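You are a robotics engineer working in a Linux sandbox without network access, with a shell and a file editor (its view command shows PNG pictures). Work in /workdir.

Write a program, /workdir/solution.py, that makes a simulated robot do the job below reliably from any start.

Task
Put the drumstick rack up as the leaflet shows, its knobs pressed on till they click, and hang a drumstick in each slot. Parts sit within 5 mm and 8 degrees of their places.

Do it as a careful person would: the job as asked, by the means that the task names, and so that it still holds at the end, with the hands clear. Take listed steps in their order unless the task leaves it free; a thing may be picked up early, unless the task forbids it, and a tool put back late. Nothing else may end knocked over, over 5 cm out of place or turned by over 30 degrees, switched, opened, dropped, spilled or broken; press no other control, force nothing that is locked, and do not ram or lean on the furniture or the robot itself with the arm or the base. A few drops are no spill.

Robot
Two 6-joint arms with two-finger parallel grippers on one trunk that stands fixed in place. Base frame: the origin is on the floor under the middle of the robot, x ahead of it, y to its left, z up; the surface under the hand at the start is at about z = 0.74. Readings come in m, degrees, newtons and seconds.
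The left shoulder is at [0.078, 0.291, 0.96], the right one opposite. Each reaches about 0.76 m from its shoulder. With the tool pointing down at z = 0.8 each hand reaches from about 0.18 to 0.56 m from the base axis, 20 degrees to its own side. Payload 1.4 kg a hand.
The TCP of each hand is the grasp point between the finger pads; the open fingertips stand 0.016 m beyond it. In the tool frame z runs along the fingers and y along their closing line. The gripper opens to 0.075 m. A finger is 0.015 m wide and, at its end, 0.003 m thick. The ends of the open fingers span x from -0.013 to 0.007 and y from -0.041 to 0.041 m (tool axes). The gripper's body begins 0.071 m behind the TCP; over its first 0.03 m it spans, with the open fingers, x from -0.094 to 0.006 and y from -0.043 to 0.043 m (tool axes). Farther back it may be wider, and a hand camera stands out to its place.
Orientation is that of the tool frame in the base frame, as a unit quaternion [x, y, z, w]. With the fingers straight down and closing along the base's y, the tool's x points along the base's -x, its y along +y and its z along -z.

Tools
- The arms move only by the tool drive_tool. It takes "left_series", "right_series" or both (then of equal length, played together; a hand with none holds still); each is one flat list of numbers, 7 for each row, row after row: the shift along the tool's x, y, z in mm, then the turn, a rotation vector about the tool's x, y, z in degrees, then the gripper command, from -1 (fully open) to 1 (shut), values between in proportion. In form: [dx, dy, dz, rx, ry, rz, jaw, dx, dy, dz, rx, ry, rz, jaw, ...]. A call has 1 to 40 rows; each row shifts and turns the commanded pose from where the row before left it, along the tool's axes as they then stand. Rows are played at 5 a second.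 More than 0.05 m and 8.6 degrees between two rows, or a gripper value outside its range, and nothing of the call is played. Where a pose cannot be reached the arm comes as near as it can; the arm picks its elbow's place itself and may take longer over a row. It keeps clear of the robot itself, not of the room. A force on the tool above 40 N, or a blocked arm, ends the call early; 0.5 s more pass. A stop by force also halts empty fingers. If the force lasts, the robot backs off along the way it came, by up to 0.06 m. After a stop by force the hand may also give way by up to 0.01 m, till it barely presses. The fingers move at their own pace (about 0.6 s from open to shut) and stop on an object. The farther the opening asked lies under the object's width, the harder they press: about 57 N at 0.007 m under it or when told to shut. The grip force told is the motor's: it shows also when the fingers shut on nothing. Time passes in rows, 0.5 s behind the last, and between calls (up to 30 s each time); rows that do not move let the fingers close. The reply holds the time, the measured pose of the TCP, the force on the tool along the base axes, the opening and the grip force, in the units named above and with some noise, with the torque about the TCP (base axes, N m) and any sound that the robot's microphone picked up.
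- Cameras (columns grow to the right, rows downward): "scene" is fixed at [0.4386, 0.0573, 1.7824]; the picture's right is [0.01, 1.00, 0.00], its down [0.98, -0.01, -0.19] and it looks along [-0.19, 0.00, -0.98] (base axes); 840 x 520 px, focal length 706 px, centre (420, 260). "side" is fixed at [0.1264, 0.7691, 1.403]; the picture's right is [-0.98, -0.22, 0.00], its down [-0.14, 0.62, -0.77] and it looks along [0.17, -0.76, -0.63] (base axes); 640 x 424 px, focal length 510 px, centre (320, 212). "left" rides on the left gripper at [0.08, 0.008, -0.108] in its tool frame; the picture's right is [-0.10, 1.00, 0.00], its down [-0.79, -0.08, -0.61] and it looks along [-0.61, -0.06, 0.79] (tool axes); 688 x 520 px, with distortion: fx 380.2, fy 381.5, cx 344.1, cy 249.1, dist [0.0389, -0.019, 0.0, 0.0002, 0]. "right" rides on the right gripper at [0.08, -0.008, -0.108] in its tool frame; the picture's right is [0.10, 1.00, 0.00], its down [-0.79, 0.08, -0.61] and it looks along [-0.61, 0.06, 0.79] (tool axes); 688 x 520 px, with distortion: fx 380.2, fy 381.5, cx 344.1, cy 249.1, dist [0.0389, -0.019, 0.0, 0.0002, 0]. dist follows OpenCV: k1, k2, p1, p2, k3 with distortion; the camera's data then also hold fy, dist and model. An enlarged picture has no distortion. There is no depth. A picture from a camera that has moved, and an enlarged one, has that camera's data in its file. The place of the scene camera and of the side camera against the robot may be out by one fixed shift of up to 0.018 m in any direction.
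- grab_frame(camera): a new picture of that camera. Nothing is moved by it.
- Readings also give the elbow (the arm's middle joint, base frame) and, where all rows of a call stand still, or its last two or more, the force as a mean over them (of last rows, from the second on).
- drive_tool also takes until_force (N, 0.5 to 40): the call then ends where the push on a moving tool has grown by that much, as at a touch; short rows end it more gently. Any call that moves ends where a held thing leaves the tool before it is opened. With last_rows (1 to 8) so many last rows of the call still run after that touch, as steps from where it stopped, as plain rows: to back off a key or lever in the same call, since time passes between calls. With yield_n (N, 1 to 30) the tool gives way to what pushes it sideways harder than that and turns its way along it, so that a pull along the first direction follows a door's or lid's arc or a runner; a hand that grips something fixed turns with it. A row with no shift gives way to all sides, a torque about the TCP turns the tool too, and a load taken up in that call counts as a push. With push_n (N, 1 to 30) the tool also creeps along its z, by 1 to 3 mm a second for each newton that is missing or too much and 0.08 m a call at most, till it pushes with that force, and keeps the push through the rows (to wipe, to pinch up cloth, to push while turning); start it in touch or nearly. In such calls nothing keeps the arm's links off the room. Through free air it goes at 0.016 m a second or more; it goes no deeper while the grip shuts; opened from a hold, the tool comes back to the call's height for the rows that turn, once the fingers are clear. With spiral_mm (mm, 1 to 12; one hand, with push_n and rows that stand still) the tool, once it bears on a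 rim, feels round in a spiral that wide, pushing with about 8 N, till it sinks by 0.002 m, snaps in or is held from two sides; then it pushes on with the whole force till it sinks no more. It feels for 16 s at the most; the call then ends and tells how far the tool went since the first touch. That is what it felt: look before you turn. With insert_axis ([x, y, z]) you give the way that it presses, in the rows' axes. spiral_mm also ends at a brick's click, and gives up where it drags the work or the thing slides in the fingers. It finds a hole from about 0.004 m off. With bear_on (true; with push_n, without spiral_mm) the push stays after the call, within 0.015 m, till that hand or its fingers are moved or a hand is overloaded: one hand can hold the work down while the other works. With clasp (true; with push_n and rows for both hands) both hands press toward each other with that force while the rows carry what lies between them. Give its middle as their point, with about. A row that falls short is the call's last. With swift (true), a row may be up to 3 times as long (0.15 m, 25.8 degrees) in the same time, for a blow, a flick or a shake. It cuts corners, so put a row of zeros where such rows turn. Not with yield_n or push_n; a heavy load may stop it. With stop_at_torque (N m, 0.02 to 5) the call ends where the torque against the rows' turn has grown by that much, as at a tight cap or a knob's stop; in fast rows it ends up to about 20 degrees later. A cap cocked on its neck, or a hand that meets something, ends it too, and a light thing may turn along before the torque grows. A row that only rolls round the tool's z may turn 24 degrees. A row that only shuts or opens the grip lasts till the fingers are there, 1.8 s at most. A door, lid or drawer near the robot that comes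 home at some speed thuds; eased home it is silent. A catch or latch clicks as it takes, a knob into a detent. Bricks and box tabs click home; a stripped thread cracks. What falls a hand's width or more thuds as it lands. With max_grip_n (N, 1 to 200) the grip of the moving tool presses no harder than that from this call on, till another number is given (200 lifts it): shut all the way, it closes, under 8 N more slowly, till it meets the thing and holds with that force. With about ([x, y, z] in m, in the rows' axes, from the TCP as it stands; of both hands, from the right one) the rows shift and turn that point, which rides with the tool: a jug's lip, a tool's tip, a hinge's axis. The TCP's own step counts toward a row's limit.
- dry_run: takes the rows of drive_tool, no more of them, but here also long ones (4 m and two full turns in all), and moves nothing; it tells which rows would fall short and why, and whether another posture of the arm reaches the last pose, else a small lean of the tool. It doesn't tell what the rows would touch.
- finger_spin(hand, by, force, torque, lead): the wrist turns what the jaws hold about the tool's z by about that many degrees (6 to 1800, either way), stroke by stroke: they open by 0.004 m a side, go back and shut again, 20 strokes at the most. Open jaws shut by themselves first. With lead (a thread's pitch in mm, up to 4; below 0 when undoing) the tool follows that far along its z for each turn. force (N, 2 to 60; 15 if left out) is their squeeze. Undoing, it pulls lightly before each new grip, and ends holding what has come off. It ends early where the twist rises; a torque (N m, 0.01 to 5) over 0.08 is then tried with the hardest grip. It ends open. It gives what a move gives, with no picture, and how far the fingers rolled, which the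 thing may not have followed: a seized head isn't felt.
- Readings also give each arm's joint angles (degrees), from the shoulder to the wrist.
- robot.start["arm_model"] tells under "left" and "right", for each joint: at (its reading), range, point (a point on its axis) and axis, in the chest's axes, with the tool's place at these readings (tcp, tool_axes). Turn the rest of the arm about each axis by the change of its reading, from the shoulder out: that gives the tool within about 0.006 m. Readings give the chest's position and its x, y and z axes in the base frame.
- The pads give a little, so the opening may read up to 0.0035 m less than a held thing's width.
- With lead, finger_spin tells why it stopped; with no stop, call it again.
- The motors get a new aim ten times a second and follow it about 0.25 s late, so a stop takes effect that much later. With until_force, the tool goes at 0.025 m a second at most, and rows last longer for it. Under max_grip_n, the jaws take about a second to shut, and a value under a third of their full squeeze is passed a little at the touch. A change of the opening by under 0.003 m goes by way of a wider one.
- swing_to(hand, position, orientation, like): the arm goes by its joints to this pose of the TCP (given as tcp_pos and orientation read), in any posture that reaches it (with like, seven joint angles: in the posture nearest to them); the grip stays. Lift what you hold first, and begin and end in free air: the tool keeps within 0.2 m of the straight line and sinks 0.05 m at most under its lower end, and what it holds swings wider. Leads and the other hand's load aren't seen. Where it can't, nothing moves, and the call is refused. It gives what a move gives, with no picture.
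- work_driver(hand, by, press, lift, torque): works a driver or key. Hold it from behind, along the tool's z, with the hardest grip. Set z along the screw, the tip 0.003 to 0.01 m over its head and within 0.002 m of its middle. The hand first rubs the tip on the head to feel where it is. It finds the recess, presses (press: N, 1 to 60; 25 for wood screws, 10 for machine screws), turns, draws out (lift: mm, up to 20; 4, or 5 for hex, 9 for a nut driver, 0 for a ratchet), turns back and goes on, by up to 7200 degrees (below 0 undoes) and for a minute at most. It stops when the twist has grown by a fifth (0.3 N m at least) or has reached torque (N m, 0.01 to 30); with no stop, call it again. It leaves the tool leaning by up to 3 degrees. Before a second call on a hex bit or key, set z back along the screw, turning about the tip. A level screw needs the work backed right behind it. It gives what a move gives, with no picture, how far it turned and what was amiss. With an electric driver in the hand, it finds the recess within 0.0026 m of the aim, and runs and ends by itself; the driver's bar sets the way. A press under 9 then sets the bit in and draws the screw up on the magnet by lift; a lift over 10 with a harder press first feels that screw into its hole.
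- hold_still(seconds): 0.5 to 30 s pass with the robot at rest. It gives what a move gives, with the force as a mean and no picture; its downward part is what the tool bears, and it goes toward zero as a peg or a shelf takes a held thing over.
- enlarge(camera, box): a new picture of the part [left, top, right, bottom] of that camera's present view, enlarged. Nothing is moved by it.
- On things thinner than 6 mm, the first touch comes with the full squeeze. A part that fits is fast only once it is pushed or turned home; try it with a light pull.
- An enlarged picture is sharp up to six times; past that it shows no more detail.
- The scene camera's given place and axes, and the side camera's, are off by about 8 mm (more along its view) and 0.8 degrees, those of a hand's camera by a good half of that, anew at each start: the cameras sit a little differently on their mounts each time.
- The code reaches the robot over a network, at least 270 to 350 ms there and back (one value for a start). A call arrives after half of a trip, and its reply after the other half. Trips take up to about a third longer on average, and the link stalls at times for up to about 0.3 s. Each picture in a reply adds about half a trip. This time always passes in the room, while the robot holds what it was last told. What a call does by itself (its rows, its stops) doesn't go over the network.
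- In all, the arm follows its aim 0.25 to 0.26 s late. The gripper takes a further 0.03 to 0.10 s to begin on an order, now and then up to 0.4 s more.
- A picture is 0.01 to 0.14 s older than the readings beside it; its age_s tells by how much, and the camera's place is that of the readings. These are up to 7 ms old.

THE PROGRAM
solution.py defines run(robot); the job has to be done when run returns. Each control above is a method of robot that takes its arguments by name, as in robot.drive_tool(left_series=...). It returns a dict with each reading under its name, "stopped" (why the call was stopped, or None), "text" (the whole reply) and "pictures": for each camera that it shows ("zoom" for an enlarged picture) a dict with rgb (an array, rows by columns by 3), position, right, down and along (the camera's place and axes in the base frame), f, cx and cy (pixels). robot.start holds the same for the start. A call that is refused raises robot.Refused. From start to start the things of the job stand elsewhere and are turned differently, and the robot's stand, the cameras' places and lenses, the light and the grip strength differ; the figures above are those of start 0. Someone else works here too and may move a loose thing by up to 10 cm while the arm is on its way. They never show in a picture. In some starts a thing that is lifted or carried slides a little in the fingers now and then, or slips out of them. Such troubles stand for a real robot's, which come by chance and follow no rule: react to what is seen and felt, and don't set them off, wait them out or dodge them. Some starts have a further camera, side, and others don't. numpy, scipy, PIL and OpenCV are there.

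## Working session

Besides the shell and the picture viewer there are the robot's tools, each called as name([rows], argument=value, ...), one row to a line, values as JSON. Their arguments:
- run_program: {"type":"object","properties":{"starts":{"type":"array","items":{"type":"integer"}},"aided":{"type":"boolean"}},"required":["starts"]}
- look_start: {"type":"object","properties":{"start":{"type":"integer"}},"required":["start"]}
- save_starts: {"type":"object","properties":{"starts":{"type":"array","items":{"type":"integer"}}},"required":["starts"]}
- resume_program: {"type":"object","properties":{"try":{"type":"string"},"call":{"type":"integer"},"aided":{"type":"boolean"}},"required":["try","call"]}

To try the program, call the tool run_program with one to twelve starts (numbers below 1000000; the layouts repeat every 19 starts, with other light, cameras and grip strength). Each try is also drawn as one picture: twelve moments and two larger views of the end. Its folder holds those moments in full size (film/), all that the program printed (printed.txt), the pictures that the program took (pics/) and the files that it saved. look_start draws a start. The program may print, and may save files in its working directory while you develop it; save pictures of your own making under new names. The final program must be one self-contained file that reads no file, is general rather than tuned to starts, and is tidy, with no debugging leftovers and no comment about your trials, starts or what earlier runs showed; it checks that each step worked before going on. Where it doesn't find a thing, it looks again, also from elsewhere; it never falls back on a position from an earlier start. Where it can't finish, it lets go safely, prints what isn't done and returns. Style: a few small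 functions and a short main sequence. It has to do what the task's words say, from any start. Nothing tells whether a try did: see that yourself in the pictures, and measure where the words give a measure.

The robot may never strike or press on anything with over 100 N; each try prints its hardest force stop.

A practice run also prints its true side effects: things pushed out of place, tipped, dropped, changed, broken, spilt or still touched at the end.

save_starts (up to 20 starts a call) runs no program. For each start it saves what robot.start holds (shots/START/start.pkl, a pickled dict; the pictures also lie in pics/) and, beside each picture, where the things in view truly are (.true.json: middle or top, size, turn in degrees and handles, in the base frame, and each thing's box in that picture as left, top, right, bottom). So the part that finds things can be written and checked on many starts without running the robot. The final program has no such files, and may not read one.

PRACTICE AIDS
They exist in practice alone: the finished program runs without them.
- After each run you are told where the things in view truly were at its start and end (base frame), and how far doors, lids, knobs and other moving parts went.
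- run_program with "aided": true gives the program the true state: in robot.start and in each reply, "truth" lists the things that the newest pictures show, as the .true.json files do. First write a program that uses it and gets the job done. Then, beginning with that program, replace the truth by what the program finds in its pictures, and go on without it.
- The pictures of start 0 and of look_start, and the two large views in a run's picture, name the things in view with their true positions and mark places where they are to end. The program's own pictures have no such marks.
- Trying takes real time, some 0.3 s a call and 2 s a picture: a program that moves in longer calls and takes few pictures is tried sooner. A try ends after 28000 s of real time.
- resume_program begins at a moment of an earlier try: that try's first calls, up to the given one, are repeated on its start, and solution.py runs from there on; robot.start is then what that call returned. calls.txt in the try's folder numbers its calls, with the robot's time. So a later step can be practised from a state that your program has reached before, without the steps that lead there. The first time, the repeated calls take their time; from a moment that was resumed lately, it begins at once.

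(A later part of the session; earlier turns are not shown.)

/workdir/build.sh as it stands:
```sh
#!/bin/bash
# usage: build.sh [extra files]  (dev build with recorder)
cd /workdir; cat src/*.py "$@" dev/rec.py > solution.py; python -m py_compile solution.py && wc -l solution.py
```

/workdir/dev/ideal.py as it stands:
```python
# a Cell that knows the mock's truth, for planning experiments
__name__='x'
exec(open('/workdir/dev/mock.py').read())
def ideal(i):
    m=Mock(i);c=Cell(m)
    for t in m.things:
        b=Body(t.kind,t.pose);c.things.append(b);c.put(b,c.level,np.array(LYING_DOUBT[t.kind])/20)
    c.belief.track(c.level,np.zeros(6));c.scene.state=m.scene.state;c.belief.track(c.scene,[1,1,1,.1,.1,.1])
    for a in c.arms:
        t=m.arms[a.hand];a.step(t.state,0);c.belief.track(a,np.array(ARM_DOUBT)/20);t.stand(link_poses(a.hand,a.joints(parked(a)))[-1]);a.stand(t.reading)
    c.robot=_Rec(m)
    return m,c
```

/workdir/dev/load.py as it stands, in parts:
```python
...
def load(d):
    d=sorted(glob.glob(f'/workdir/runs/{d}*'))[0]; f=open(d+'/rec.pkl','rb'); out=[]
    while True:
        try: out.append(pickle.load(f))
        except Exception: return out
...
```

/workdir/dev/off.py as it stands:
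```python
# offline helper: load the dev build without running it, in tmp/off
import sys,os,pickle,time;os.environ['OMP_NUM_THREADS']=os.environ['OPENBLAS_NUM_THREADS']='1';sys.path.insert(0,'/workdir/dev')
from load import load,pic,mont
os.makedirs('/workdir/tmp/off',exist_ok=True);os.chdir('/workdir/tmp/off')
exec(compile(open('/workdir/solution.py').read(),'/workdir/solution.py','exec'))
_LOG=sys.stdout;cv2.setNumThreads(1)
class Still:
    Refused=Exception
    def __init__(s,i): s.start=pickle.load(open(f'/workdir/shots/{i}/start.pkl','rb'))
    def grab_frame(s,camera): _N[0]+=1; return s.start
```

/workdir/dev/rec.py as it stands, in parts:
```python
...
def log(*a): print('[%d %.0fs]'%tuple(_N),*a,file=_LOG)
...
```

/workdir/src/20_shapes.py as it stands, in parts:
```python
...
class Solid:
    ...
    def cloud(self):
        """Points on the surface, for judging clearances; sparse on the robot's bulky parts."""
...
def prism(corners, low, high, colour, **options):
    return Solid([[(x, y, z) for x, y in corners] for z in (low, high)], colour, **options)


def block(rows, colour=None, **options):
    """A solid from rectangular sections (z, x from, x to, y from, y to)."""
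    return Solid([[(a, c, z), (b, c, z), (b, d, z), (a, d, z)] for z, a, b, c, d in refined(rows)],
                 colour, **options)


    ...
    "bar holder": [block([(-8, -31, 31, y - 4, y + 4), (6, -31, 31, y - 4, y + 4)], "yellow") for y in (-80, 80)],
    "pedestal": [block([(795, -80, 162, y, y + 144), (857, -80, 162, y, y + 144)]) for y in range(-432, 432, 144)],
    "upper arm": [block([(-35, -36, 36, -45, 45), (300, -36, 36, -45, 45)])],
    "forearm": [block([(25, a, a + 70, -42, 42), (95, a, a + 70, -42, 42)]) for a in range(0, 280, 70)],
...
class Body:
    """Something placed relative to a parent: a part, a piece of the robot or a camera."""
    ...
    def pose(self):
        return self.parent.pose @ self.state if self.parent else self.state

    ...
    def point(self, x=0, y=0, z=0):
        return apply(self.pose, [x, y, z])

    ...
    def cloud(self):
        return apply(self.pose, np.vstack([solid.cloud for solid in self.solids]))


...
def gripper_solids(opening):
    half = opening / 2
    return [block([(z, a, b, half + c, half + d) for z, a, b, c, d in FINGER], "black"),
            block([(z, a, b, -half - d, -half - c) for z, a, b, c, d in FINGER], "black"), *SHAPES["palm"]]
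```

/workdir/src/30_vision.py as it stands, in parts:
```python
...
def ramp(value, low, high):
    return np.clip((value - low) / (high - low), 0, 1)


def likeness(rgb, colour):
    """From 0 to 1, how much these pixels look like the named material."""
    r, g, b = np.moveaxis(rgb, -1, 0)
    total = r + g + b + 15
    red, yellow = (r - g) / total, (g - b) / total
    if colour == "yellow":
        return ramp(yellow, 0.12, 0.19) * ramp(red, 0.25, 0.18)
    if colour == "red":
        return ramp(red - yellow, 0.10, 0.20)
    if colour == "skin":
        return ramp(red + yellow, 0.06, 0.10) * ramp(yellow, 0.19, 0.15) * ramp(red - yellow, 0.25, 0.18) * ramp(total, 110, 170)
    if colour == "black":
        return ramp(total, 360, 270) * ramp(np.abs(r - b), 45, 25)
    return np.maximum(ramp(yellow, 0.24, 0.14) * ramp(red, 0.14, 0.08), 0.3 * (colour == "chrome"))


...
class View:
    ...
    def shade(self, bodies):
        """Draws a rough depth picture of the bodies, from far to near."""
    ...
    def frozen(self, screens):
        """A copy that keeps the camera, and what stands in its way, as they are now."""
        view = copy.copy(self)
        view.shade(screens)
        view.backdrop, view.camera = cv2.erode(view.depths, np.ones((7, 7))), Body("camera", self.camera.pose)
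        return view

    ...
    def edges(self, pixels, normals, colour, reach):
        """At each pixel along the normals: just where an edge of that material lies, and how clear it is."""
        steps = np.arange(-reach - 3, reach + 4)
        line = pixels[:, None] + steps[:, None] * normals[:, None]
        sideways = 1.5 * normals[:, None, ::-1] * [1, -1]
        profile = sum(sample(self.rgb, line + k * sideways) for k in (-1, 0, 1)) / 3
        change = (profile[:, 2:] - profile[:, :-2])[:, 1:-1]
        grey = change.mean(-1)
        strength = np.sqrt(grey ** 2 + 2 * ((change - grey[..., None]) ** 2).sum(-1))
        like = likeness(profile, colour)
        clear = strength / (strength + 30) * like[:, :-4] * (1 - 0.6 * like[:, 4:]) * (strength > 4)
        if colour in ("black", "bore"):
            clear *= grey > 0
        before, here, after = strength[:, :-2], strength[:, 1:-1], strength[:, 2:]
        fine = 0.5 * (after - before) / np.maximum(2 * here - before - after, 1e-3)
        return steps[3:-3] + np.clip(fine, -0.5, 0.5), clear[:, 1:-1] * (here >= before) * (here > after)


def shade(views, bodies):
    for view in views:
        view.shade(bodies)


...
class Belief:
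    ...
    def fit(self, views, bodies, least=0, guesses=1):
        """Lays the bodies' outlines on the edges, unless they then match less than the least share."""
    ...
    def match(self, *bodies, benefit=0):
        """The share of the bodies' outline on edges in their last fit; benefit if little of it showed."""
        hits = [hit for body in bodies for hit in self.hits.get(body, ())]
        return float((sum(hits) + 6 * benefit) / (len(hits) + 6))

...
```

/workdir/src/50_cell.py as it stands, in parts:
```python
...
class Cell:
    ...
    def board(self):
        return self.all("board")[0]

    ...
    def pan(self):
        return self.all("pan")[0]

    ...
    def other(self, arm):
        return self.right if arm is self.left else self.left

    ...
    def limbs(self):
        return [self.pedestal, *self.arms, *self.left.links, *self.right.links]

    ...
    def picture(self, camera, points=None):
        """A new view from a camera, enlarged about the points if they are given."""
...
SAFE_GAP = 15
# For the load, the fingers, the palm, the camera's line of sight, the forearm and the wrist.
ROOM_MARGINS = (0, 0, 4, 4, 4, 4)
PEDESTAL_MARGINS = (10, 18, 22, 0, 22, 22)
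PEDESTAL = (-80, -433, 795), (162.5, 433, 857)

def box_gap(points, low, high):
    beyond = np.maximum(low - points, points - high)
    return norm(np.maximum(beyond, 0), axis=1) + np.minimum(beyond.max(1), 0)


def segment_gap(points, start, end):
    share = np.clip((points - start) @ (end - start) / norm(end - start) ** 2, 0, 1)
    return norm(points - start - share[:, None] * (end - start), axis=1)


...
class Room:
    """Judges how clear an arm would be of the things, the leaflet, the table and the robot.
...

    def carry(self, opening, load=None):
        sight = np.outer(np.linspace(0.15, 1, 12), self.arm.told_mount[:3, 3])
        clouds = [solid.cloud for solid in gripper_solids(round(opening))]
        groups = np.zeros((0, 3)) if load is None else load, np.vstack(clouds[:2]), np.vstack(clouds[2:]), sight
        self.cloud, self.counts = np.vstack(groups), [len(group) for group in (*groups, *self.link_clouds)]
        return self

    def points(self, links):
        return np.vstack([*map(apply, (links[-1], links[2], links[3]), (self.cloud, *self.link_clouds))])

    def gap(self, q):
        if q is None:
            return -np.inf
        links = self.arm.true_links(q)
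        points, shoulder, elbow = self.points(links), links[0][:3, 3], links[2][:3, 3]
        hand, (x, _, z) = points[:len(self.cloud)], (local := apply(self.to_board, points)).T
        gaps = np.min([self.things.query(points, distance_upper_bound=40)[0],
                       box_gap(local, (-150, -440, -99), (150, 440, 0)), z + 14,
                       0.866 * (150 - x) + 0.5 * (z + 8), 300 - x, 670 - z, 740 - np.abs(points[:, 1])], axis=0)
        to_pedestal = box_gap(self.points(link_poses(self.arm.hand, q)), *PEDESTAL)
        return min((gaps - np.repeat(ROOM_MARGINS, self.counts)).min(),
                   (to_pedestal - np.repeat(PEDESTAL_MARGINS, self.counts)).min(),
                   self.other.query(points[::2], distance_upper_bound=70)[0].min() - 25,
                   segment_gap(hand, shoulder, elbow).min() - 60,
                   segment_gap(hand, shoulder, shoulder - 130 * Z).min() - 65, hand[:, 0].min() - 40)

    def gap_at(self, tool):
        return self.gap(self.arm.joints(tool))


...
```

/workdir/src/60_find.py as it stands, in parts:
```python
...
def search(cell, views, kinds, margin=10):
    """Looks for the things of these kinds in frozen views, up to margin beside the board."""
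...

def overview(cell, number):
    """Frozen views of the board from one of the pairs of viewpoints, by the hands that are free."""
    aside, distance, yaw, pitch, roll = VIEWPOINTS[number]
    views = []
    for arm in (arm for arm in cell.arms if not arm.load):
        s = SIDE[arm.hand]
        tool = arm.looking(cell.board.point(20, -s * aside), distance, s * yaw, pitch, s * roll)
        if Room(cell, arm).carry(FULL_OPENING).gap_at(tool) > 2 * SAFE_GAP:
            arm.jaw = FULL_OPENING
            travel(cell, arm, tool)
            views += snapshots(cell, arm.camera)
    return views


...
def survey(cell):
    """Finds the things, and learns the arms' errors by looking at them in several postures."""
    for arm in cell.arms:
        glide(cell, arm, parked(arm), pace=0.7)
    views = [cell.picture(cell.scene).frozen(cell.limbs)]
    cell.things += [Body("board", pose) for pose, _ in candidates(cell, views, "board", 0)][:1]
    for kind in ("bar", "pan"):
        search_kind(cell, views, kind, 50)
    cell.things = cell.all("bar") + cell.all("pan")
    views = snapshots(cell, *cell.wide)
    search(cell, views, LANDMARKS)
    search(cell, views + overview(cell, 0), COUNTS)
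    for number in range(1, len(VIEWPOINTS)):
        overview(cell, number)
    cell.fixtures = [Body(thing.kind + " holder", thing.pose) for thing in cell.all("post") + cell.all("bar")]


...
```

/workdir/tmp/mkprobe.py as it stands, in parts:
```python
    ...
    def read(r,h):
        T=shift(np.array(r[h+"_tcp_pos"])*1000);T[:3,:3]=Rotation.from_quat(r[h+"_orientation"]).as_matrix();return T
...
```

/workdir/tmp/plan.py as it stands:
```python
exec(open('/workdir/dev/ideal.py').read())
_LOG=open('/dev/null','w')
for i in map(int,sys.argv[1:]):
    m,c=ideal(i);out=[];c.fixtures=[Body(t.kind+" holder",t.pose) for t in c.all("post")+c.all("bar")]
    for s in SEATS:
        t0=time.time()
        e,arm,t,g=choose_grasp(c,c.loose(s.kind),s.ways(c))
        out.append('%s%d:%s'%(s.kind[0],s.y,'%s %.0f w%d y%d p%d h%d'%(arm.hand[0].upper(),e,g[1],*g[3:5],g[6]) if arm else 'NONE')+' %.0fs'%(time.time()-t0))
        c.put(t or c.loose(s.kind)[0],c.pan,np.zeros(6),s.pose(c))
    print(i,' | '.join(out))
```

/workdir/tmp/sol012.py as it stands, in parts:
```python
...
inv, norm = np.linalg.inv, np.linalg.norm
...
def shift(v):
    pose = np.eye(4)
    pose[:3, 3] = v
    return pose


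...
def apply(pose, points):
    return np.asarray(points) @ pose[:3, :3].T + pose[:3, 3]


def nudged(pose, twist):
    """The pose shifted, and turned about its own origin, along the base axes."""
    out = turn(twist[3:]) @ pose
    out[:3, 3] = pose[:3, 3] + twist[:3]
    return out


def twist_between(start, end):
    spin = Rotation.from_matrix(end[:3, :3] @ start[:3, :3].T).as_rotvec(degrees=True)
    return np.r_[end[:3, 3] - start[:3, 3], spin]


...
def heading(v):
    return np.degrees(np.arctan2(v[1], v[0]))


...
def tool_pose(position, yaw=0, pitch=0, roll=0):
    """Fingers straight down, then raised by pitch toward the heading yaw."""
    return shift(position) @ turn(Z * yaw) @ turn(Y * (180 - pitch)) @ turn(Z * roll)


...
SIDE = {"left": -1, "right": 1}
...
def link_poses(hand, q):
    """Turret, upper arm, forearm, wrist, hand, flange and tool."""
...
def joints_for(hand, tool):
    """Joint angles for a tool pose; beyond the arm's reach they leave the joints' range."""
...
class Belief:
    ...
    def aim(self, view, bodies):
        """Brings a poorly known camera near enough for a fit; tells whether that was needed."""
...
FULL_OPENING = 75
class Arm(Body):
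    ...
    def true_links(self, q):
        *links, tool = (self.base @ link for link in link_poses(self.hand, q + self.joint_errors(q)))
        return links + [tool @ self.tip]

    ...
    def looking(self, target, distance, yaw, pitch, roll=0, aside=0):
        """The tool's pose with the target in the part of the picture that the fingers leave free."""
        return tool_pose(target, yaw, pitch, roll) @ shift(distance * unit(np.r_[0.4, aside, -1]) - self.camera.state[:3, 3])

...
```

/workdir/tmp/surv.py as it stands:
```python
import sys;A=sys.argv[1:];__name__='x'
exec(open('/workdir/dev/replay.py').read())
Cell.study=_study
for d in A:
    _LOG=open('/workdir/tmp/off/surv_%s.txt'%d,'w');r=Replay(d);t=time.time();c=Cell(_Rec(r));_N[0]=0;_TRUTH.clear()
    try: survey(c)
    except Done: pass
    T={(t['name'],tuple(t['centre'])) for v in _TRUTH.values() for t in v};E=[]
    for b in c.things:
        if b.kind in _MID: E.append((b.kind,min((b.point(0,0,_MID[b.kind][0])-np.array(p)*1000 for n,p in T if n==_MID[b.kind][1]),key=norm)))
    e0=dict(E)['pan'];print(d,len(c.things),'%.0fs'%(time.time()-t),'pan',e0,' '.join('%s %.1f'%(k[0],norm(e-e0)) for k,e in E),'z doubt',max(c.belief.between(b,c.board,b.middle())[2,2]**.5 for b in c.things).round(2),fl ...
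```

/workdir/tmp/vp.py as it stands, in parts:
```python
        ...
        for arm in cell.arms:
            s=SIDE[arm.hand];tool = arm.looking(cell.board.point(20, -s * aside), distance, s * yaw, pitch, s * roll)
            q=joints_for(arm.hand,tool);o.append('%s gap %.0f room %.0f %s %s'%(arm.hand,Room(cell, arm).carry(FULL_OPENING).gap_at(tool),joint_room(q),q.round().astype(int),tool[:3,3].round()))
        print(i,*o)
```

```bash
cd /workdir; cat > tmp/probe2.py <<'E'
exec(open('/workdir/dev/off.py').read());import re
P=pickle.load(open('/workdir/runs/014_start1/probe.pkl','rb'));S=gripper_solids(36);N=['fing','fing','palm','cyl','stick','cam','fore','wrist'];R=[]
for (h,x,y,z,yaw,pitch),t in P:
    m=re.search(r"\(row (\d+): the arm would meet the robot's body; short by ([\d.]+) m",t)
    if m: k=int(m[1])-5;xs=x-1.5*k+float(m[2])*1000;kind='stop'
    elif 'every row' in t: k=33;xs=x-1.5*33+3;kind='free'
    else: continue
    if k<0: continue
    T=tool_pose([xs,y,z],yaw,pitch);L=link_poses(h,joints_for(h,T))
    C=[apply(T,s.cloud) for s in S]+[apply(L[2],Body('forearm').cloud()),apply(L[3],Body('wrist').cloud())]
    g=[box_gap(c,*PEDESTAL) for c in C];i=int(np.argmin([a.min() for a in g]));p=C[i][g[i].argmin()]
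    R.append((kind,N[i],round(g[i].min(),1),k,h[0],round(xs),y,z,yaw,pitch,apply(inv(T),p).round().astype(int).tolist(),p.round().astype(int).tolist(),[round(a.min()) for a in g]))
print(collections.Counter((r[0],r[1]) for r in R))
for r in sorted(R)[::1]:
    if r[0]=='stop': print(*r[1:])
print([ (r[1],r[2]) for r in sorted(R) if r[0]=='free'])
pickle.dump(R,open('probeR.pkl','wb'))
E
python tmp/probe2.py | awk 'NR==1 || NR%3==0 {print} {l=$0} END{print l}' | sed 's/np.float64//g' | cut -c1-1500
```

```text
Counter({('stop', 'palm'): 125, ('stop', 'fing'): 74, ('free', 'cam'): 65, ('stop', 'cam'): 53, ('free', 'fing'): 38, ('stop', 'wrist'): 4, ('free', 'palm'): 2, ('free', 'wrist'): 1})
cam -8.1 33 l 314 385 766 351 33 [103, -21, -133] [154, 389, 821] [115, 105, 93, 92, 21, -8, 99, 97]
cam -6.6 33 r 282 42 766 25 15 [103, 21, -113] [156, 7, 848] [80, 106, 74, 104, 20, -7, 126, 118]
cam -6.3 32 r 316 -344 766 0 34 [103, -21, -133] [156, -365, 819] [111, 111, 99, 89, 22, -6, 95, 94]
cam -5.8 33 l 284 186 772 358 15 [103, -21, -103] [157, 169, 845] [98, 96, 90, 108, 19, -6, 133, 131]
cam -5.3 31 r 306 -152 766 337 27 [103, -21, -133] [157, -112, 838] [118, 94, 84, 103, 24, -5, 117, 114]
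cam -4.8 31 r 316 -398 772 0 33 [103, -21, -133] [158, -419, 827] [113, 113, 101, 96, 24, -5, 103, 101]
cam -4.2 30 r 305 -198 766 349 22 [103, -21, -133] [158, -191, 851] [116, 104, 96, 112, 26, -4, 123, 123]
cam -4.0 33 r 322 -318 772 356 43 [103, -21, -133] [154, -327, 799] [111, 107, 92, 72, 19, -4, 85, 75]
cam -3.6 29 l 314 309 766 0 29 [103, -21, -133] [159, 288, 832] [113, 113, 103, 101, 25, -4, 108, 110]
cam -3.4 30 r 302 41 766 327 31 [103, -21, -133] [159, 109, 827] [118, 84, 73, 93, 24, -3, 117, 90]
cam -2.9 30 r 316 88 766 340 33 [103, -21, -133] [160, 123, 821] [122, 101, 89, 96, 26, -3, 116, 94]
cam -2.3 29 r 248 -402 772 297 28 [103, -21, -133] [160, -275, 841] [88, 32, 26, 56, 16, -2, 108, 98]
cam -1.3 28 l 309 142 766 31 34 [103, 21, -133] [161, 78, 819] [89, 121, 78, 90, 26, -1, 109, 102]
cam -0.8 28 l 272 251 772 56 43 [103, 21, -133] [162, 125, 799] [48, 99, 38, 58, 19, -1, 100, 74]
cam 1.8 33 r 308 -374 772 329 45 [103, -21, -133] [155, -306, 793] [113, 81, 67, 67, 18, 2, 83, 70]
cam 3.3 28 r 296 -144 766 0 16 [103, -21, -113] [166, -165, 846] [109, 109, 103, 116, 28, 3, 132, 131]
cam 3.8 28 r 303 -204 780 0 21 [103, -21, -113] [166, -225, 849] [111, 111, 103, 117, 29, 4, 135, 134]
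cam 5.8 27 l 302 155 772 0 19 [103, -21, -113] [168, 134, 845] [112, 112, 105, 118, 30, 6, 133, 132]
fing 0.8 28 r 194 -253 772 296 -25 [7, -42, -54] [163, -286, 824] [49, 1, 2, 35, 41, 39, 99, 83]
fing 1.4 26 r 198 -57 780 285 -35 [8, -42, -54] [164, -92, 829] [53, 1, 2, 27, 41, 51, 70, 57]
fing 1.5 26 l 206 373 815 90 -15 [-44, 42, -54] [164, 430, 856] [2, 62, 8, 35, 70, 80, 141, 100]
fing 1.8 27 r 204 -353 815 270 24 [7, -41, -50] [164, -326, 858] [60, 2, 13, 52, 42, 23, 154, 119]
fing 2.2 26 r 199 0 780 298 -14 [7, -42, -54] [165, -25, 834] [51, 2, 2, 36, 47, 41, 105, 80]
fing 2.4 27 r 176 -157 780 28 -29 [7, 25, -12] [164, -135, 793] [2, 21, 15, 57, 49, 48, 123, 101]
fing 2.7 27 r 198 103 815 116 43 [-40, 29, -21] [165, 103, 858] [3, 44, 17, 50, 68, 70, 126, 111]
fing 2.8 29 r 166 -111 772 15 -34 [7, 29, -21] [165, -81, 794] [3, 13, 21, 61, 43, 41, 123, 106]
fing 3.0 25 r 192 -190 766 51 -19 [7, 42, -54] [166, -155, 820] [3, 45, 4, 44, 34, 30, 99, 76]
fing 3.3 26 l 209 402 772 93 36 [-69, 42, -54] [166, 424, 856] [3, 64, 3, 19, 36, 32, 105, 84]
fing 3.5 25 r 190 -262 815 46 -35 [6, 21, 15] [166, -258, 806] [4, 31, 23, 62, 81, 85, 145, 109]
fing 3.8 26 r 207 83 815 90 27 [8, 42, -54] [165, 52, 860] [4, 62, 11, 51, 39, 24, 144, 113]
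fing 3.9 25 r 240 70 766 143 26 [-93, 42, -54] [166, 72, 855] [4, 42, 9, 50, 99, 153, 120, 99]
fing 4.2 24 l 192 33 815 317 -10 [7, -37, -42] [167, 6, 857] [35, 4, 21, 58, 76, 72, 147, 99]
fing 4.3 28 l 207 107 815 208 25 [-45, -32, -28] [166, 121, 859] [27, 4, 36, 63, 96, 133, 158, 111]
fing 4.6 24 l 204 144 766 289 -17 [8, -42, -54] [167, 122, 820] [60, 5, 5, 33, 39, 30, 89, 54]
fing 4.6 25 r 224 -166 772 103 20 [-93, 42, -54] [167, -108, 855] [5, 65, 7, 31, 59, 64, 115, 91]
fing 4.9 25 l 206 71 815 270 -3 [-80, -40, -49] [166, -11, 860] [62, 5, 16, 45, 77, 69, 147, 91]
fing 5.2 26 l 204 204 815 82 -16 [7, 37, -42] [168, 214, 857] [5, 58, 9, 35, 72, 79, 138, 109]
fing 5.4 24 l 204 238 766 281 -37 [8, -42, -54] [168, 204, 814] [62, 5, 5, 28, 39, 41, 57, 40]
fing 5.8 27 l 170 65 772 345 -32 [7, -29, -21] [168, 36, 794] [16, 6, 23, 63, 44, 41, 122, 105]
fing 6.0 23 l 210 108 815 270 -8 [-93, -42, -54] [168, 8, 856] [66, 6, 9, 41, 76, 75, 142, 86]
fing 6.6 24 l 185 1 780 38 -27 [7, 25, -12] [169, 20, 793] [7, 32, 14, 56, 50, 48, 107, 100]
fing 30.8 11 l 190 263 900 334 -5 [5, -20, 16] [176, 248, 884] [41, 31, 107, 136, 159, 152, 245, 194]
palm -5.3 31 r 244 -253 780 248 -28 [-94, -43, -87] [157, -352, 813] [58, 2, -5, 16, 45, 83, 85, 48]
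palm -0.9 27 l 236 235 780 106 -20 [-94, 43, -87] [162, 337, 830] [3, 63, -1, 21, 51, 76, 97, 73]
palm 0.0 28 l 247 293 780 114 -13 [-94, 43, -87] [163, 377, 844] [4, 61, 0, 28, 62, 94, 106, 77]
palm 0.8 27 r 204 -117 766 290 -7 [7, -43, -63] [163, -132, 829] [58, 1, 1, 29, 32, 20, 101, 75]
palm 1.5 26 r 207 -370 772 270 -33 [-22, -43, -63] [164, -423, 813] [64, 2, 2, 20, 31, 47, 102, 84]
palm 2.1 26 r 247 -117 772 128 12 [-94, 43, -63] [165, -81, 853] [2, 52, 2, 42, 84, 125, 120, 92]
palm 2.2 26 r 206 -342 780 274 -27 [7, -43, -63] [165, -367, 839] [62, 3, 2, 19, 38, 52, 95, 68]
palm 2.5 26 l 208 405 772 90 -23 [7, 43, -87] [165, 433, 855] [4, 65, 2, 36, 40, 45, 120, 104]
palm 2.5 26 r 208 -379 780 90 7 [-94, 43, -63] [165, -293, 854] [4, 64, 2, 21, 43, 43, 122, 84]
palm 2.5 26 r 208 -345 772 270 42 [-51, -43, -63] [165, -341, 853] [64, 4, 2, 16, 30, 25, 102, 67]
palm 2.5 26 r 208 -297 766 270 -9 [-94, -43, -87] [165, -403, 837] [66, 4, 2, 16, 36, 33, 99, 64]
palm 2.5 26 r 208 -226 815 270 -23 [-94, -43, -63] [165, -337, 836] [64, 3, 2, 23, 65, 85, 124, 87]
palm 2.6 26 r 224 -370 772 256 16 [-94, -43, -63] [165, -430, 858] [65, 3, 3, 29, 59, 65, 118, 95]
palm 2.9 26 r 219 -32 766 96 -36 [-65, 43, -87] [165, 67, 798] [8, 69, 3, 13, 33, 50, 34, 8]
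palm 3.0 25 l 208 399 766 90 19 [-51, 43, -63] [166, 426, 842] [4, 65, 3, 17, 31, 25, 109, 79]
palm 3.0 25 r 208 -249 766 90 -11 [-94, 43, -87] [166, -140, 833] [4, 66, 3, 17, 36, 35, 95, 50]
palm 3.0 25 r 208 -153 772 270 -15 [-94, -43, -87] [165, -266, 832] [66, 4, 3, 17, 38, 42, 97, 68]
palm 3.0 25 r 208 -126 772 90 21 [-65, 43, -63] [166, -88, 854] [4, 65, 3, 19, 31, 25, 112, 77]
palm 3.0 26 r 266 40 772 142 0 [-94, 43, -63] [165, 64, 835] [4, 43, 3, 38, 87, 149, 110, 68]
palm 3.7 25 l 212 235 766 272 45 [7, -43, -87] [166, 300, 823] [68, 6, 4, 18, 29, 23, 93, 67]
palm 3.9 25 l 210 291 766 89 -1 [7, 43, -63] [166, 286, 829] [5, 67, 4, 18, 39, 28, 106, 79]
palm 4.0 25 l 210 370 772 270 12 [-94, -43, -63] [166, 291, 853] [66, 5, 4, 19, 37, 40, 117, 78]
palm 4.0 25 l 216 27 766 278 33 [7, -43, -87] [167, 74, 835] [69, 7, 4, 22, 21, 11, 93, 71]
palm 4.0 25 r 210 -36 780 90 -10 [-94, 43, -87] [166, 72, 849] [5, 66, 4, 18, 46, 45, 104, 48]
palm 4.1 25 r 208 35 766 86 -19 [7, 43, -63] [167, 52, 828] [5, 66, 4, 21, 37, 38, 76, 26]
palm 4.5 24 l 210 187 780 90 -21 [-94, 43, -87] [167, 306, 828] [6, 66, 5, 18, 40, 52, 97, 76]
palm 4.5 24 l 210 201 766 90 -11 [-94, 43, -87] [167, 310, 833] [6, 67, 5, 18, 37, 36, 97, 75]
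palm 4.5 24 l 210 270 766 270 14 [-94, -43, -63] [167, 194, 850] [67, 6, 4, 18, 33, 27, 111, 85]
palm 4.8 25 l 212 212 766 275 6 [7, -43, -87] [167, 224, 852] [68, 6, 5, 22, 30, 18, 108, 73]
palm 5.0 25 l 210 364 766 270 -14 [-94, -43, -87] [168, 252, 828] [68, 6, 5, 19, 37, 38, 95, 72]
palm 5.0 25 r 210 47 780 90 -4 [-94, 43, -63] [168, 145, 836] [6, 67, 5, 19, 49, 41, 111, 56]
palm 5.5 24 l 211 86 766 270 29 [-65, -43, -63] [168, 60, 853] [68, 6, 6, 19, 34, 28, 101, 74]
palm 5.5 24 l 211 147 772 270 21 [-65, -43, -63] [168, 109, 854] [67, 6, 6, 21, 34, 28, 113, 81]
palm 5.5 24 l 211 207 766 270 30 [-65, -43, -63] [168, 182, 853] [68, 6, 6, 19, 34, 28, 105, 82]
palm 5.5 24 l 274 26 772 202 -2 [-94, -43, -87] [168, 30, 856] [31, 8, 5, 38, 93, 169, 108, 67]
palm 5.9 23 l 208 -15 772 289 -8 [7, -43, -63] [168, -31, 835] [63, 6, 6, 33, 40, 28, 103, 58]
palm 6.0 24 l 227 156 766 262 -33 [-80, -43, -87] [169, 49, 796] [73, 13, 6, 19, 39, 57, 48, 17]
palm 6.5 24 l 212 122 766 270 -1 [-94, -43, -87] [169, 26, 851] [70, 8, 6, 20, 41, 31, 102, 54]
palm 7.0 23 l 212 -52 772 270 34 [-51, -43, -63] [170, -59, 853] [69, 8, 7, 21, 35, 29, 95, 74]
palm 7.0 23 l 212 10 766 270 8 [-94, -43, -63] [170, -74, 841] [70, 8, 7, 21, 37, 29, 105, 60]
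palm 7.0 23 l 212 61 766 270 -15 [-94, -43, -87] [169, -52, 826] [70, 8, 7, 21, 38, 40, 83, 32]
palm 8.2 22 r 283 74 766 180 -14 [-94, -43, -87] [171, 117, 828] [15, 15, 8, 21, 80, 168, 85, 33]
wrist -1.3 30 r 261 -100 766 122 -34 [-88, 14, -167] [161, 34, 855] [20, 63, 2, 6, 43, 89, 45, -1]
[('cam', (-9.5)), ('cam', (-9.4)), ('cam', (-9.0)), ('cam', (-8.9)), ('cam', (-8.8)), ('cam', (-8.1)), ('cam', (-7.9)), ('cam', (-7.5)), ('cam', (-6.9)), ('cam', (-6.9)), ('cam', (-6.4)), ('cam', (-5.7)), ('cam', (-4.8)), ('cam', (-4.1)), ('cam', (-3.5)), ('cam', (-3.3)), ('cam', (-3.0)), ('cam', (-1.5)), ('cam', (-1.5)), ('cam', (-1.3)), ('cam', (-0.7)), ('cam', (0.6)), ('cam', (0.7)), ('cam', (1.4)), ('cam', (2.1)), ('cam', (2.7)), ('cam', (3.0)), ('cam', (4.5)), ('cam', (4.6)), ('cam', (4.6)), ('cam', (4.7)), ('cam', (4.7)), ('cam', (6.7)), ('cam', (8.3)), ('cam', (8.3)), ('cam', (10.2)), ('cam', (10.6)), ('cam', (12.0)), ('cam', (13.8)), ('cam', (16.6)), ('cam', (17.2)), ('cam', (18.0)), ('cam', (18.6)), ('cam', (19.4)), ('cam', (19.6)), ('cam', (19.8)), ('cam', (20.5)), ('cam', (22.2)), ('cam', (23.2)), ('cam', (23.5)), ('cam', (23.9)), ('cam', (23.9)), ('cam', (24.2)), ('cam', (24.5)), ('cam', (27.5)), ('cam', (27.8)), ('cam', (28.6)), ('cam', (29.5)), ('cam', (30.0)), ('cam', (30.9)), ('cam', (31.0)), ('cam', (32.0)), ('cam', (32.0)), ('cam', (34.1)), ('cam', (37.3)), ('fing', (2.0)), ('fing', (3.0)), ('fing', (5.0)), ('fing', (5.9)), ('fing', (7.5)), ('fing', (9.2)), ('fing', (10.1)), ('fing', (11.1)), ('fing', (16.3)), ('fing', (16.5)), ('fing', (16.7)), ('fing', (17.2)), ('fing', (18.1)), ('fing', (18.4)), ('fing', (19.1)), ('fing', (19.9)), ('fing', (21.2)), ('fing', (22.0)), ('fing', (22.2)), ('fing', (23.3)), ('fing', (23.3)), ('fing', (24.7)), ('fing', (26.3)), 
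[('cam', (-9.5)), ('cam', (-9.4)), ('cam', (-9.0)), ('cam', (-8.9)), ('cam', (-8.8)), ('cam', (-8.1)), ('cam', (-7.9)), ('cam', (-7.5)), ('cam', (-6.9)), ('cam', (-6.9)), ('cam', (-6.4)), ('cam', (-5.7)), ('cam', (-4.8)), ('cam', (-4.1)), ('cam', (-3.5)), ('cam', (-3.3)), ('cam', (-3.0)), ('cam', (-1.5)), ('cam', (-1.5)), ('cam', (-1.3)), ('cam', (-0.7)), ('cam', (0.6)), ('cam', (0.7)), ('cam', (1.4)), ('cam', (2.1)), ('cam', (2.7)), ('cam', (3.0)), ('cam', (4.5)), ('cam', (4.6)), ('cam', (4.6)), ('cam', (4.7)), ('cam', (4.7)), ('cam', (6.7)), ('cam', (8.3)), ('cam', (8.3)), ('cam', (10.2)), ('cam', (10.6)), ('cam', (12.0)), ('cam', (13.8)), ('cam', (16.6)), ('cam', (17.2)), ('cam', (18.0)), ('cam', (18.6)), ('cam', (19.4)), ('cam', (19.6)), ('cam', (19.8)), ('cam', (20.5)), ('cam', (22.2)), ('cam', (23.2)), ('cam', (23.5)), ('cam', (23.9)), ('cam', (23.9)), ('cam', (24.2)), ('cam', (24.5)), ('cam', (27.5)), ('cam', (27.8)), ('cam', (28.6)), ('cam', (29.5)), ('cam', (30.0)), ('cam', (30.9)), ('cam', (31.0)), ('cam', (32.0)), ('cam', (32.0)), ('cam', (34.1)), ('cam', (37.3)), ('fing', (2.0)), ('fing', (3.0)), ('fing', (5.0)), ('fing', (5.9)), ('fing', (7.5)), ('fing', (9.2)), ('fing', (10.1)), ('fing', (11.1)), ('fing', (16.3)), ('fing', (16.5)), ('fing', (16.7)), ('fing', (17.2)), ('fing', (18.1)), ('fing', (18.4)), ('fing', (19.1)), ('fing', (19.9)), ('fing', (21.2)), ('fing', (22.0)), ('fing', (22.2)), ('fing', (23.3)), ('fing', (23.3)), ('fing', (24.7)), ('fing', (26.3)), 
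```

```bash
cd /workdir; grep -H "robot's body" runs/*/log.txt | cut -c1-330; cat > tmp/probe3.py <<'E'
exec(open('/workdir/dev/off.py').read());import re,glob
N=['fing','fing','palm','cyl','stick','cam','fore','wrist']
for d in ('012_start1','012_start6','009_start1','007_start8'):
    R=[r for r in load(d) if r[3] is not None];cmd={};prev={}
    def rd(r,h):
        T=shift(np.array(r[h+"_tcp_pos"])*1000);T[:3,:3]=Rotation.from_quat(r[h+"_orientation"]).as_matrix();return T
    for h in SIDE: cmd[h]=prev[h]=rd(R[0][3],h)
    for name,n,k,r in R[1:]:
        if name!='drive_tool': continue
        h='left' if 'left_series' in k else 'right';aim=prev[h];G=[]
        for row in np.reshape(k[h+'_series'],(-1,7)):
            cmd[h]=cmd[h]@nudged(np.eye(4),row[:6]);aim=aim@nudged(np.eye(4),row[:6])
            G.append(round(min(box_gap(apply(aim,s.cloud),*PEDESTAL).min() for s in gripper_solids(round(r[h+'_opening']*1000)))))
        T=rd(r,h)
        if "body" in r['text']:
            print(d,n,h,'read',T[:3,3],'aim',aim[:3,3],'cmd',twist_between(T,cmd[h]),'open',r[h+'_opening'],G)
            for P in (T,aim):
                L=link_poses(h,joints_for(h,P));C=[apply(P,s.cloud) for s in gripper_solids(round(r[h+'_opening']*1000))]+[apply(L[2],Body('forearm').cloud()),apply(L[3],Body('wrist').cloud())]
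                print('   ',[round(box_gap(c,*PEDESTAL).min()) for c in C],joints_for(h,P).round(),P[:3,2],P[:3,0])
        for g in SIDE: prev[g]=rd(r,g)
E
python tmp/probe3.py
```

```text
runs/011_start2/log.txt:[123 320s]    reply drive_tool {'right hand out of reach, approached as far as the arm can': "row 20 (row 20: the arm would meet the robot's body; short by 0.006 m and 1.0 degrees)"}
runs/012_start1/log.txt:[118 394s]    reply drive_tool {'left hand out of reach, approached as far as the arm can': "row 4 (row 4: the arm would meet the robot's body; short by 0.003 m and 0.0 degrees)"}
runs/012_start1/log.txt:[120 396s]    reply drive_tool {'left hand out of reach, approached as far as the arm can': "row 1 (row 1: the arm would meet the robot's body; short by 0.004 m and 0.0 degrees)"}
runs/012_start1/log.txt:[121 397s]    reply drive_tool {'left hand out of reach, approached as far as the arm can': "row 1 (row 1: the arm would meet the robot's body; short by 0.004 m and 0.0 degrees)"}
runs/012_start1/log.txt:[122 398s]    reply drive_tool {'left hand out of reach, approached as far as the arm can': "row 1 (row 1: the arm would meet the robot's body; short by 0.005 m and 0.0 degrees)"}
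runs/012_start1/log.txt:[130 431s]    reply drive_tool {'left hand out of reach, approached as far as the arm can': "row 5 (row 5: the arm would meet the robot's body; short by 0.004 m and 0.0 degrees)"}
runs/012_start1/log.txt:[132 433s]    reply drive_tool {'left hand out of reach, approached as far as the arm can': "row 1 (row 1: the arm would meet the robot's body; short by 0.004 m and 0.0 degrees)"}
runs/012_start1/log.txt:[133 434s]    reply drive_tool {'left hand out of reach, approached as far as the arm can': "row 1 (row 1: the arm would meet the robot's body; short by 0.004 m and 0.0 degrees)"}
runs/012_start1/log.txt:[134 435s]    reply drive_tool {'left hand out of reach, approached as far as the arm can': "row 1 (row 1: the arm would meet the robot's body; short by 0.004 m and 0.0 degrees)"}
runs/012_start1/log.txt:[142 469s]    reply drive_tool {'left hand out of reach, approached as far as the arm can': "row 5 (row 5: the arm would meet the robot's body; short by 0.003 m and 0.0 degrees)"}
runs/012_start1/log.txt:[144 471s]    reply drive_tool {'left hand out of reach, approached as far as the arm can': "row 1 (row 1: the arm would meet the robot's body; short by 0.004 m and 0.0 degrees)"}
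runs/012_start1/log.txt:[145 472s]    reply drive_tool {'left hand out of reach, approached as far as the arm can': "row 1 (row 1: the arm would meet the robot's body; short by 0.004 m and 0.0 degrees)"}
runs/012_start1/log.txt:[146 473s]    reply drive_tool {'left hand out of reach, approached as far as the arm can': "row 1 (row 1: the arm would meet the robot's body; short by 0.004 m and 0.0 degrees)"}
012_start1 118 left read [222.7  81.1 809.3] aim [222.52  81.17 804.81] cmd [-0.06  0.5  -3.35  0.23 -0.1   0.34] open 0.061 [7, 5, 3, 1, 1, 1]
    [86, 2, 20, 48, 77, 65, 146, 98] [ 58.  17. 127.  32.  90. -36.] [ 0.03 -0.06 -1.  ] [ 0.07  1.   -0.06]
    [85, 1, 17, 44, 73, 61, 142, 94] [ 59.  17. 127.  31.  90. -36.] [ 0.03 -0.07 -1.  ] [ 0.07  1.   -0.06]
012_start1 120 left read [222.7  81.1 809.3] aim [222.37  80.66 778.  ] cmd [ -0.34   0.18 -34.64   0.16   0.17   0.45] open 0.061 [1, -1, -3, -3, -3, -3, -3, -3, -3]
    [86, 2, 20, 48, 77, 65, 146, 98] [ 58.  17. 127.  32.  90. -36.] [ 0.03 -0.06 -1.  ] [ 0.07  1.   -0.06]
    [84, -3, 9, 26, 54, 45, 116, 70] [ 58.  22. 129.  25.  89. -36.] [ 0.03 -0.07 -1.  ] [ 0.07  1.   -0.06]
012_start1 121 left read [222.7  81.  809.3] aim [222.44  80.56 778.02] cmd [ -0.69  -0.17 -65.92   0.18   0.44   0.55] open 0.061 [1, -1, -3, -3, -3, -3, -3, -3, -3]
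    [86, 2, 20, 48, 77, 65, 146, 98] [ 59.  17. 127.  32.  90. -36.] [ 0.03 -0.06 -1.  ] [ 0.07  1.   -0.06]
    [84, -3, 9, 27, 54, 46, 116, 70] [ 58.  22. 129.  25.  89. -36.] [ 0.03 -0.06 -1.  ] [ 0.07  1.   -0.06]
012_start1 122 left read [222.7  81.  809.3] aim [222.44  80.57 778.02] cmd [ -1.19  -0.51 -97.2    0.19   0.72   0.64] open 0.061 [1, -1, -3, -3, -3, -3, -3, -3, -3]
    [86, 2, 20, 48, 77, 65, 146, 98] [ 59.  17. 127.  32.  90. -36.] [ 0.03 -0.06 -1.  ] [ 0.07  1.   -0.06]
    [84, -3, 9, 27, 54, 46, 116, 70] [ 58.  22. 129.  25.  89. -36.] [ 0.03 -0.06 -1.  ] [ 0.07  1.   -0.06]
012_start1 130 left read [222.6  79.7 810.9] aim [222.68  81.09 804.81] cmd [  -3.86   -0.06 -103.94    0.      1.06    1.13] open 0.061 [9, 7, 5, 2, 1, 1, 1]
    [85, 3, 21, 49, 78, 66, 147, 99] [ 59.  17. 126.  33.  90. -36.] [ 0.03 -0.06 -1.  ] [ 0.08  1.   -0.06]
    [85, 1, 17, 44, 73, 61, 142, 94] [ 59.  17. 127.  31.  90. -36.] [ 0.03 -0.07 -1.  ] [ 0.07  1.   -0.06]
012_start1 132 left read [222.6  79.7 810.8] aim [222.17  80.65 778.12] cmd [  -4.91    0.88 -136.6    -0.13    1.29    1.31] open 0.061 [1, -1, -2, -3, -3, -3, -3, -3, -3, -3]
    [85, 3, 21, 49, 78, 66, 147, 99] [ 59.  17. 126.  33.  90. -36.] [ 0.03 -0.06 -1.  ] [ 0.08  1.   -0.06]
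    [84, -3, 8, 26, 54, 45, 116, 70] [ 59.  22. 129.  25.  90. -36.] [ 0.03 -0.06 -1.  ] [ 0.07  1.   -0.06]
012_start1 133 left read [222.5  79.7 810.8] aim [222.44  80.45 778.27] cmd [  -5.73    1.54 -169.12   -0.31    1.56    1.57] open 0.061 [2, -1, -2, -3, -3, -3, -3, -3, -3, -3]
    [85, 3, 21, 49, 78, 66, 147, 99] [ 59.  17. 126.  33.  90. -36.] [ 0.03 -0.06 -1.  ] [ 0.08  1.   -0.06]
    [84, -3, 8, 26, 54, 45, 116, 70] [ 59.  22. 129.  25.  89. -36.] [ 0.03 -0.06 -1.  ] [ 0.07  1.   -0.06]
012_start1 134 left read [222.5  79.7 810.8] aim [222.44  80.45 778.27] cmd [  -6.69    2.1  -201.64   -0.48    1.83    1.83] open 0.061 [1, -1, -2, -3, -3, -3, -3, -3, -3, -3]
    [85, 3, 21, 49, 78, 66, 147, 99] [ 59.  17. 126.  33.  90. -36.] [ 0.03 -0.06 -1.  ] [ 0.08  1.   -0.06]
    [84, -3, 8, 26, 54, 45, 116, 70] [ 59.  22. 129.  25.  89. -36.] [ 0.03 -0.06 -1.  ] [ 0.07  1.   -0.06]
012_start1 142 left read [222.7  81.2 810.5] aim [222.79  81.11 805.1 ] cmd [  -6.31    2.26 -206.82    0.01    1.59    1.53] open 0.061 [8, 6, 4, 2, 1, 1, 1]
    [86, 4, 22, 49, 78, 66, 147, 99] [ 58.  17. 126.  33.  89. -36.] [ 0.03 -0.06 -1.  ] [ 0.07  1.   -0.06]
    [85, 1, 17, 44, 74, 62, 142, 94] [ 58.  17. 127.  32.  90. -36.] [ 0.03 -0.06 -1.  ] [ 0.07  1.   -0.06]
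012_start1 144 left read [222.6  81.2 810.4] aim [222.76  81.18 778.08] cmd [  -7.05    2.24 -239.13    0.12    1.42    1.75] open 0.061 [2, 0, -2, -2, -2, -2, -2, -2, -2, -2]
    [86, 3, 21, 49, 78, 66, 147, 99] [ 58.  17. 127.  33.  89. -36.] [ 0.03 -0.06 -1.  ] [ 0.07  1.   -0.06]
    [85, -2, 9, 26, 54, 45, 116, 70] [ 58.  22. 129.  25.  90. -35.] [ 0.03 -0.06 -1.  ] [ 0.07  1.   -0.06]
012_start1 145 left read [222.6  81.3 810.4] aim [223.12  81.24 778.27] cmd [  -7.33    2.25 -271.27    0.22    1.24    1.98] open 0.061 [2, 0, -1, -2, -2, -2, -2, -2, -2, -2]
    [86, 3, 21, 49, 78, 66, 147, 99] [ 58.  17. 127.  33.  89. -36.] [ 0.03 -0.06 -1.  ] [ 0.07  1.   -0.06]
    [85, -2, 9, 27, 54, 46, 116, 70] [ 58.  22. 129.  25.  90. -35.] [ 0.03 -0.06 -1.  ] [ 0.07  1.   -0.06]
012_start1 146 left read [222.6  81.3 810.4] aim [223.12  81.24 778.27] cmd [  -7.51    2.32 -303.4     0.23    0.98    2.21] open 0.061 [2, 0, -1, -2, -2, -2, -2, -2, -2, -2]
    [86, 3, 21, 49, 78, 66, 147, 99] [ 58.  17. 126.  33.  89. -36.] [ 0.03 -0.06 -1.  ] [ 0.07  1.   -0.06]
    [85, -2, 9, 27, 54, 46, 116, 70] [ 58.  22. 129.  25.  90. -35.] [ 0.03 -0.06 -1.  ] [ 0.07  1.   -0.06]
```

```bash
cd /workdir; cat > tmp/e1.py <<'E'
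import sys;sys.path.insert(0,'dev');from sub import sub
sub('30','''    if colour == "black":
        return ramp(total, 360, 270) * ramp(np.abs(r - b), 45, 25)
''','''    if colour in ("black", "slate"):
        return ramp(total / (1.5 if colour == "slate" else 1), 360, 270) * ramp(np.abs(r - b), 45, 25)
''','''        if colour in ("black", "bore"):
            clear *= grey > 0
''','''        if colour in ("black", "slate", "bore"):
            clear *= grey > 0
        if colour == "slate":
            clear *= 1 - likeness(profile, "yellow")[:, 4:]
''')
sub('20',('    "pedestal": [','    "upper arm"'),'''    "pedestal": [prism([(-80, -433), (162.5, -433), (162.5, 433), (-80, 433)], 795, 857, "slate", slack=2, hides=False)]
    + [block([(795, -80, 162, y, y + 144), (857, -80, 162, y, y + 144)]) for y in range(-432, 432, 144)],
''')
sub('50',("    def carry(self","    def gap_at("),'''    def carry(self, opening, load=None):
        sight = np.outer(np.linspace(0.15, 1, 12), self.arm.told_mount[:3, 3])
        clouds = [solid.cloud for solid in gripper_solids(round(opening))] + [sight]
        self.cloud = np.vstack(([] if load is None else [load]) + clouds)
        self.fine = len(self.cloud) - sum(map(len, clouds[2:]))
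        return self

    def points(self, links):
        return np.vstack([*map(apply, (links[-1], links[2], links[3]), (self.cloud, *self.link_clouds))])

    def gap(self, q):
        """The least clearance; from its pedestal the robot keeps off by its readings too."""
        if q is None:
            return -np.inf
        links = self.arm.true_links(q)
        points, shoulder, elbow = self.points(links), links[0][:3, 3], links[2][:3, 3]
        hand, (x, _, z) = points[:len(self.cloud)], (local := apply(self.to_board, points)).T
        gaps = np.min([self.things.query(points, distance_upper_bound=40)[0],
                       box_gap(local, (-150, -440, -99), (150, 440, 0)), z + 14,
                       0.866 * (150 - x) + 0.5 * (z + 8), 300 - x, 670 - z, 740 - np.abs(points[:, 1])], axis=0)
        return min(gaps[:self.fine].min(), gaps[self.fine:].min() - 4, box_gap(points, *PEDESTAL).min() - 3,
                   box_gap(self.points(link_poses(self.arm.hand, q)), *PEDESTAL).min() - 7,
                   self.other.query(points[::2], distance_upper_bound=70)[0].min() - 25,
                   segment_gap(hand, shoulder, elbow).min() - 60,
                   segment_gap(hand, shoulder, shoulder - 130 * Z).min() - 65, hand[:, 0].min() - 40)

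''',('# For the load, the fingers','PEDESTAL = '),'')
sub('60','''    views = [cell.picture(cell.scene).frozen(cell.limbs)]
''','''    first = cell.picture(cell.scene)
    first.shade(cell.limbs[1:])
    views = [first.frozen(cell.limbs)]
''','''        overview(cell, number)
    cell.fixtures''','''        overview(cell, number)
    log("before pedestal", cell.pan.point(), heading(cell.pan.pose[:3, 0]))
    cell.belief.fit([first], [cell.pedestal], least=0.35)
    log("after pedestal", cell.pan.point(), heading(cell.pan.pose[:3, 0]), cell.belief.match(cell.pedestal))
    cell.fixtures''',
'''        tool = arm.looking(cell.board.point(20, -s * aside), distance, s * yaw, pitch, s * roll)
        if Room(cell, arm).carry(FULL_OPENING).gap_at(tool) > 2 * SAFE_GAP:
''','''        room = Room(cell, arm).carry(FULL_OPENING)
        tools = (arm.looking(cell.board.point(x, -s * aside), distance, s * yaw, pitch, s * roll) for x in range(0, 90, 15))
        for tool in itertools.islice((tool for tool in tools if room.gap_at(tool) > 2 * SAFE_GAP), 1):
''')
E
python tmp/e1.py; ./build.sh; (python tmp/surv.py 012_start0 012_start1 009_start1 012_start6 012_start2 012_start12 009_start4 > tmp/o1.txt 2>&1 &  python tmp/surv.py 012_start16 011_start4 011_start0 009_start16 009_start12 011_start2 > tmp/o2.txt 2>&1; wait); cat tmp/o1.txt tmp/o2.txt; grep pedestal tmp/off/surv_*; python tmp/plan.py 1 6 8 & python tmp/plan.py 20 25 27; wait
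```

```text
1696 solution.py
012_start0 13 18s pan [-1.51 -1.46 -0.58] p 0.0 b 0.5 p 0.9 p 1.4 k 0.8 k 2.4 d 1.3 d 0.8 d 1.0 d 0.4 d 0.6 z doubt 1.77
012_start1 13 18s pan [-2.3   2.01  0.12] p 0.0 b 1.6 p 4.7 p 2.8 k 2.3 k 1.6 d 2.7 d 4.3 d 2.3 d 2.1 d 2.7 z doubt 2.95
009_start1 13 14s pan [-4.66  2.57 -0.61] p 0.0 b 2.0 p 6.9 p 8.6 k 6.1 k 5.1 d 2.4 d 2.5 d 2.8 d 2.3 d 3.4 z doubt 5.91
012_start6 13 16s pan [-9.14 -2.47 -0.41] p 0.0 b 1.8 p 1.5 p 4.1 k 2.6 k 2.8 d 3.4 d 3.1 d 6.2 d 2.5 d 1.4 z doubt 2.98
012_start2 13 18s pan [-1.98  3.23  1.09] p 0.0 b 0.9 p 34.7 p 1.7 k 4.4 k 2.1 d 1.0 d 1.4 d 1.2 d 1.4 d 1.3 z doubt 1.17
012_start12 13 18s pan [-2.16  2.48 -1.4 ] p 0.0 b 0.7 p 2.6 p 2.8 k 4.8 k 3.3 d 1.0 d 1.7 d 0.6 d 0.9 d 1.4 z doubt 1.64
009_start4 13 16s pan [-1.05  2.64 -0.29] p 0.0 b 0.8 p 2.6 p 1.2 k 2.7 k 2.0 d 2.5 d 1.8 d 3.0 d 1.9 d 1.3 z doubt 1.48
Traceback (most recent call last):
  File "/workdir/tmp/surv.py", line 6, in <module>
    try: survey(c)
         ~~~~~~^^^
  File "/workdir/solution.py", line 1156, in survey
    search(cell, views + overview(cell, 0), COUNTS)
                         ~~~~~~~~^^^^^^^^^
  File "/workdir/solution.py", line 1125, in overview
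    room = Room(cell, arm).carry(FULL_OPENING)
           ~~~~^^^^^^^^^^^
  File "/workdir/solution.py", line 822, in __init__
    self.arm, self.to_board = arm, inv(cell.board.pose)
                                       ^^^^^^^^^^
  File "/workdir/solution.py", line 711, in board
    return self.all("board")[0]
           ~~~~~~~~~~~~~~~~~^^^
IndexError: list index out of range
tmp/off/surv_012_start0.txt:[39 127s] before pedestal [425.01  16.45 751.71] -0.3179819776775688
tmp/off/surv_012_start0.txt:[39 127s] after pedestal [418.49  18.54 753.42] -0.04573693642204172 0.6986543532862531
tmp/off/surv_012_start1.txt:[45 130s] before pedestal [364.92  73.71 754.23] 0.4581112412446214
tmp/off/surv_012_start1.txt:[45 130s] after pedestal [367.7   72.01 754.12] 0.2921948740224486 0.7174879705462557
tmp/off/surv_012_start12.txt:[37 130s] before pedestal [425.13  71.79 751.79] 0.171548069233506
tmp/off/surv_012_start12.txt:[37 130s] after pedestal [417.84  72.48 752.6 ] 0.13484921940230654 0.7349641221842463
tmp/off/surv_012_start2.txt:[22 93s] before pedestal [421.67 121.   753.95] 0.0071077248188597345
tmp/off/surv_012_start2.txt:[22 93s] after pedestal [418.03 123.23 755.09] 0.14535930644304249 0.812972613279482
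tmp/off/surv_012_start6.txt:[45 156s] before pedestal [360.86  67.53 753.59] -0.37935758615721693
tmp/off/surv_012_start6.txt:[45 156s] after pedestal [360.86  67.53 753.59] -0.37935758615721693 0.23897926158764782Traceback (most recent call last):
  File "/workdir/tmp/plan.py", line 4, in <module>
    m,c=ideal(i);out=[];c.fixtures=[Body(t.kind+" holder",t.pose) for t in c.all("post")+c.all("bar")]
        ~~~~~^^^
  File "<string>", line 5, in ideal
  File "<string>", line 23, in __init__
  File "<string>", line 48, in shot
KeyError: 'slate'
Traceback (most recent call last):
  File "/workdir/tmp/plan.py", line 4, in <module>
    m,c=ideal(i);out=[];c.fixtures=[Body(t.kind+" holder",t.pose) for t in c.all("post")+c.all("bar")]
        ~~~~~^^^
  File "<string>", line 5, in ideal
  File "<string>", line 23, in __init__
  File "<string>", line 47, in shot
KeyError: 'slate'
```

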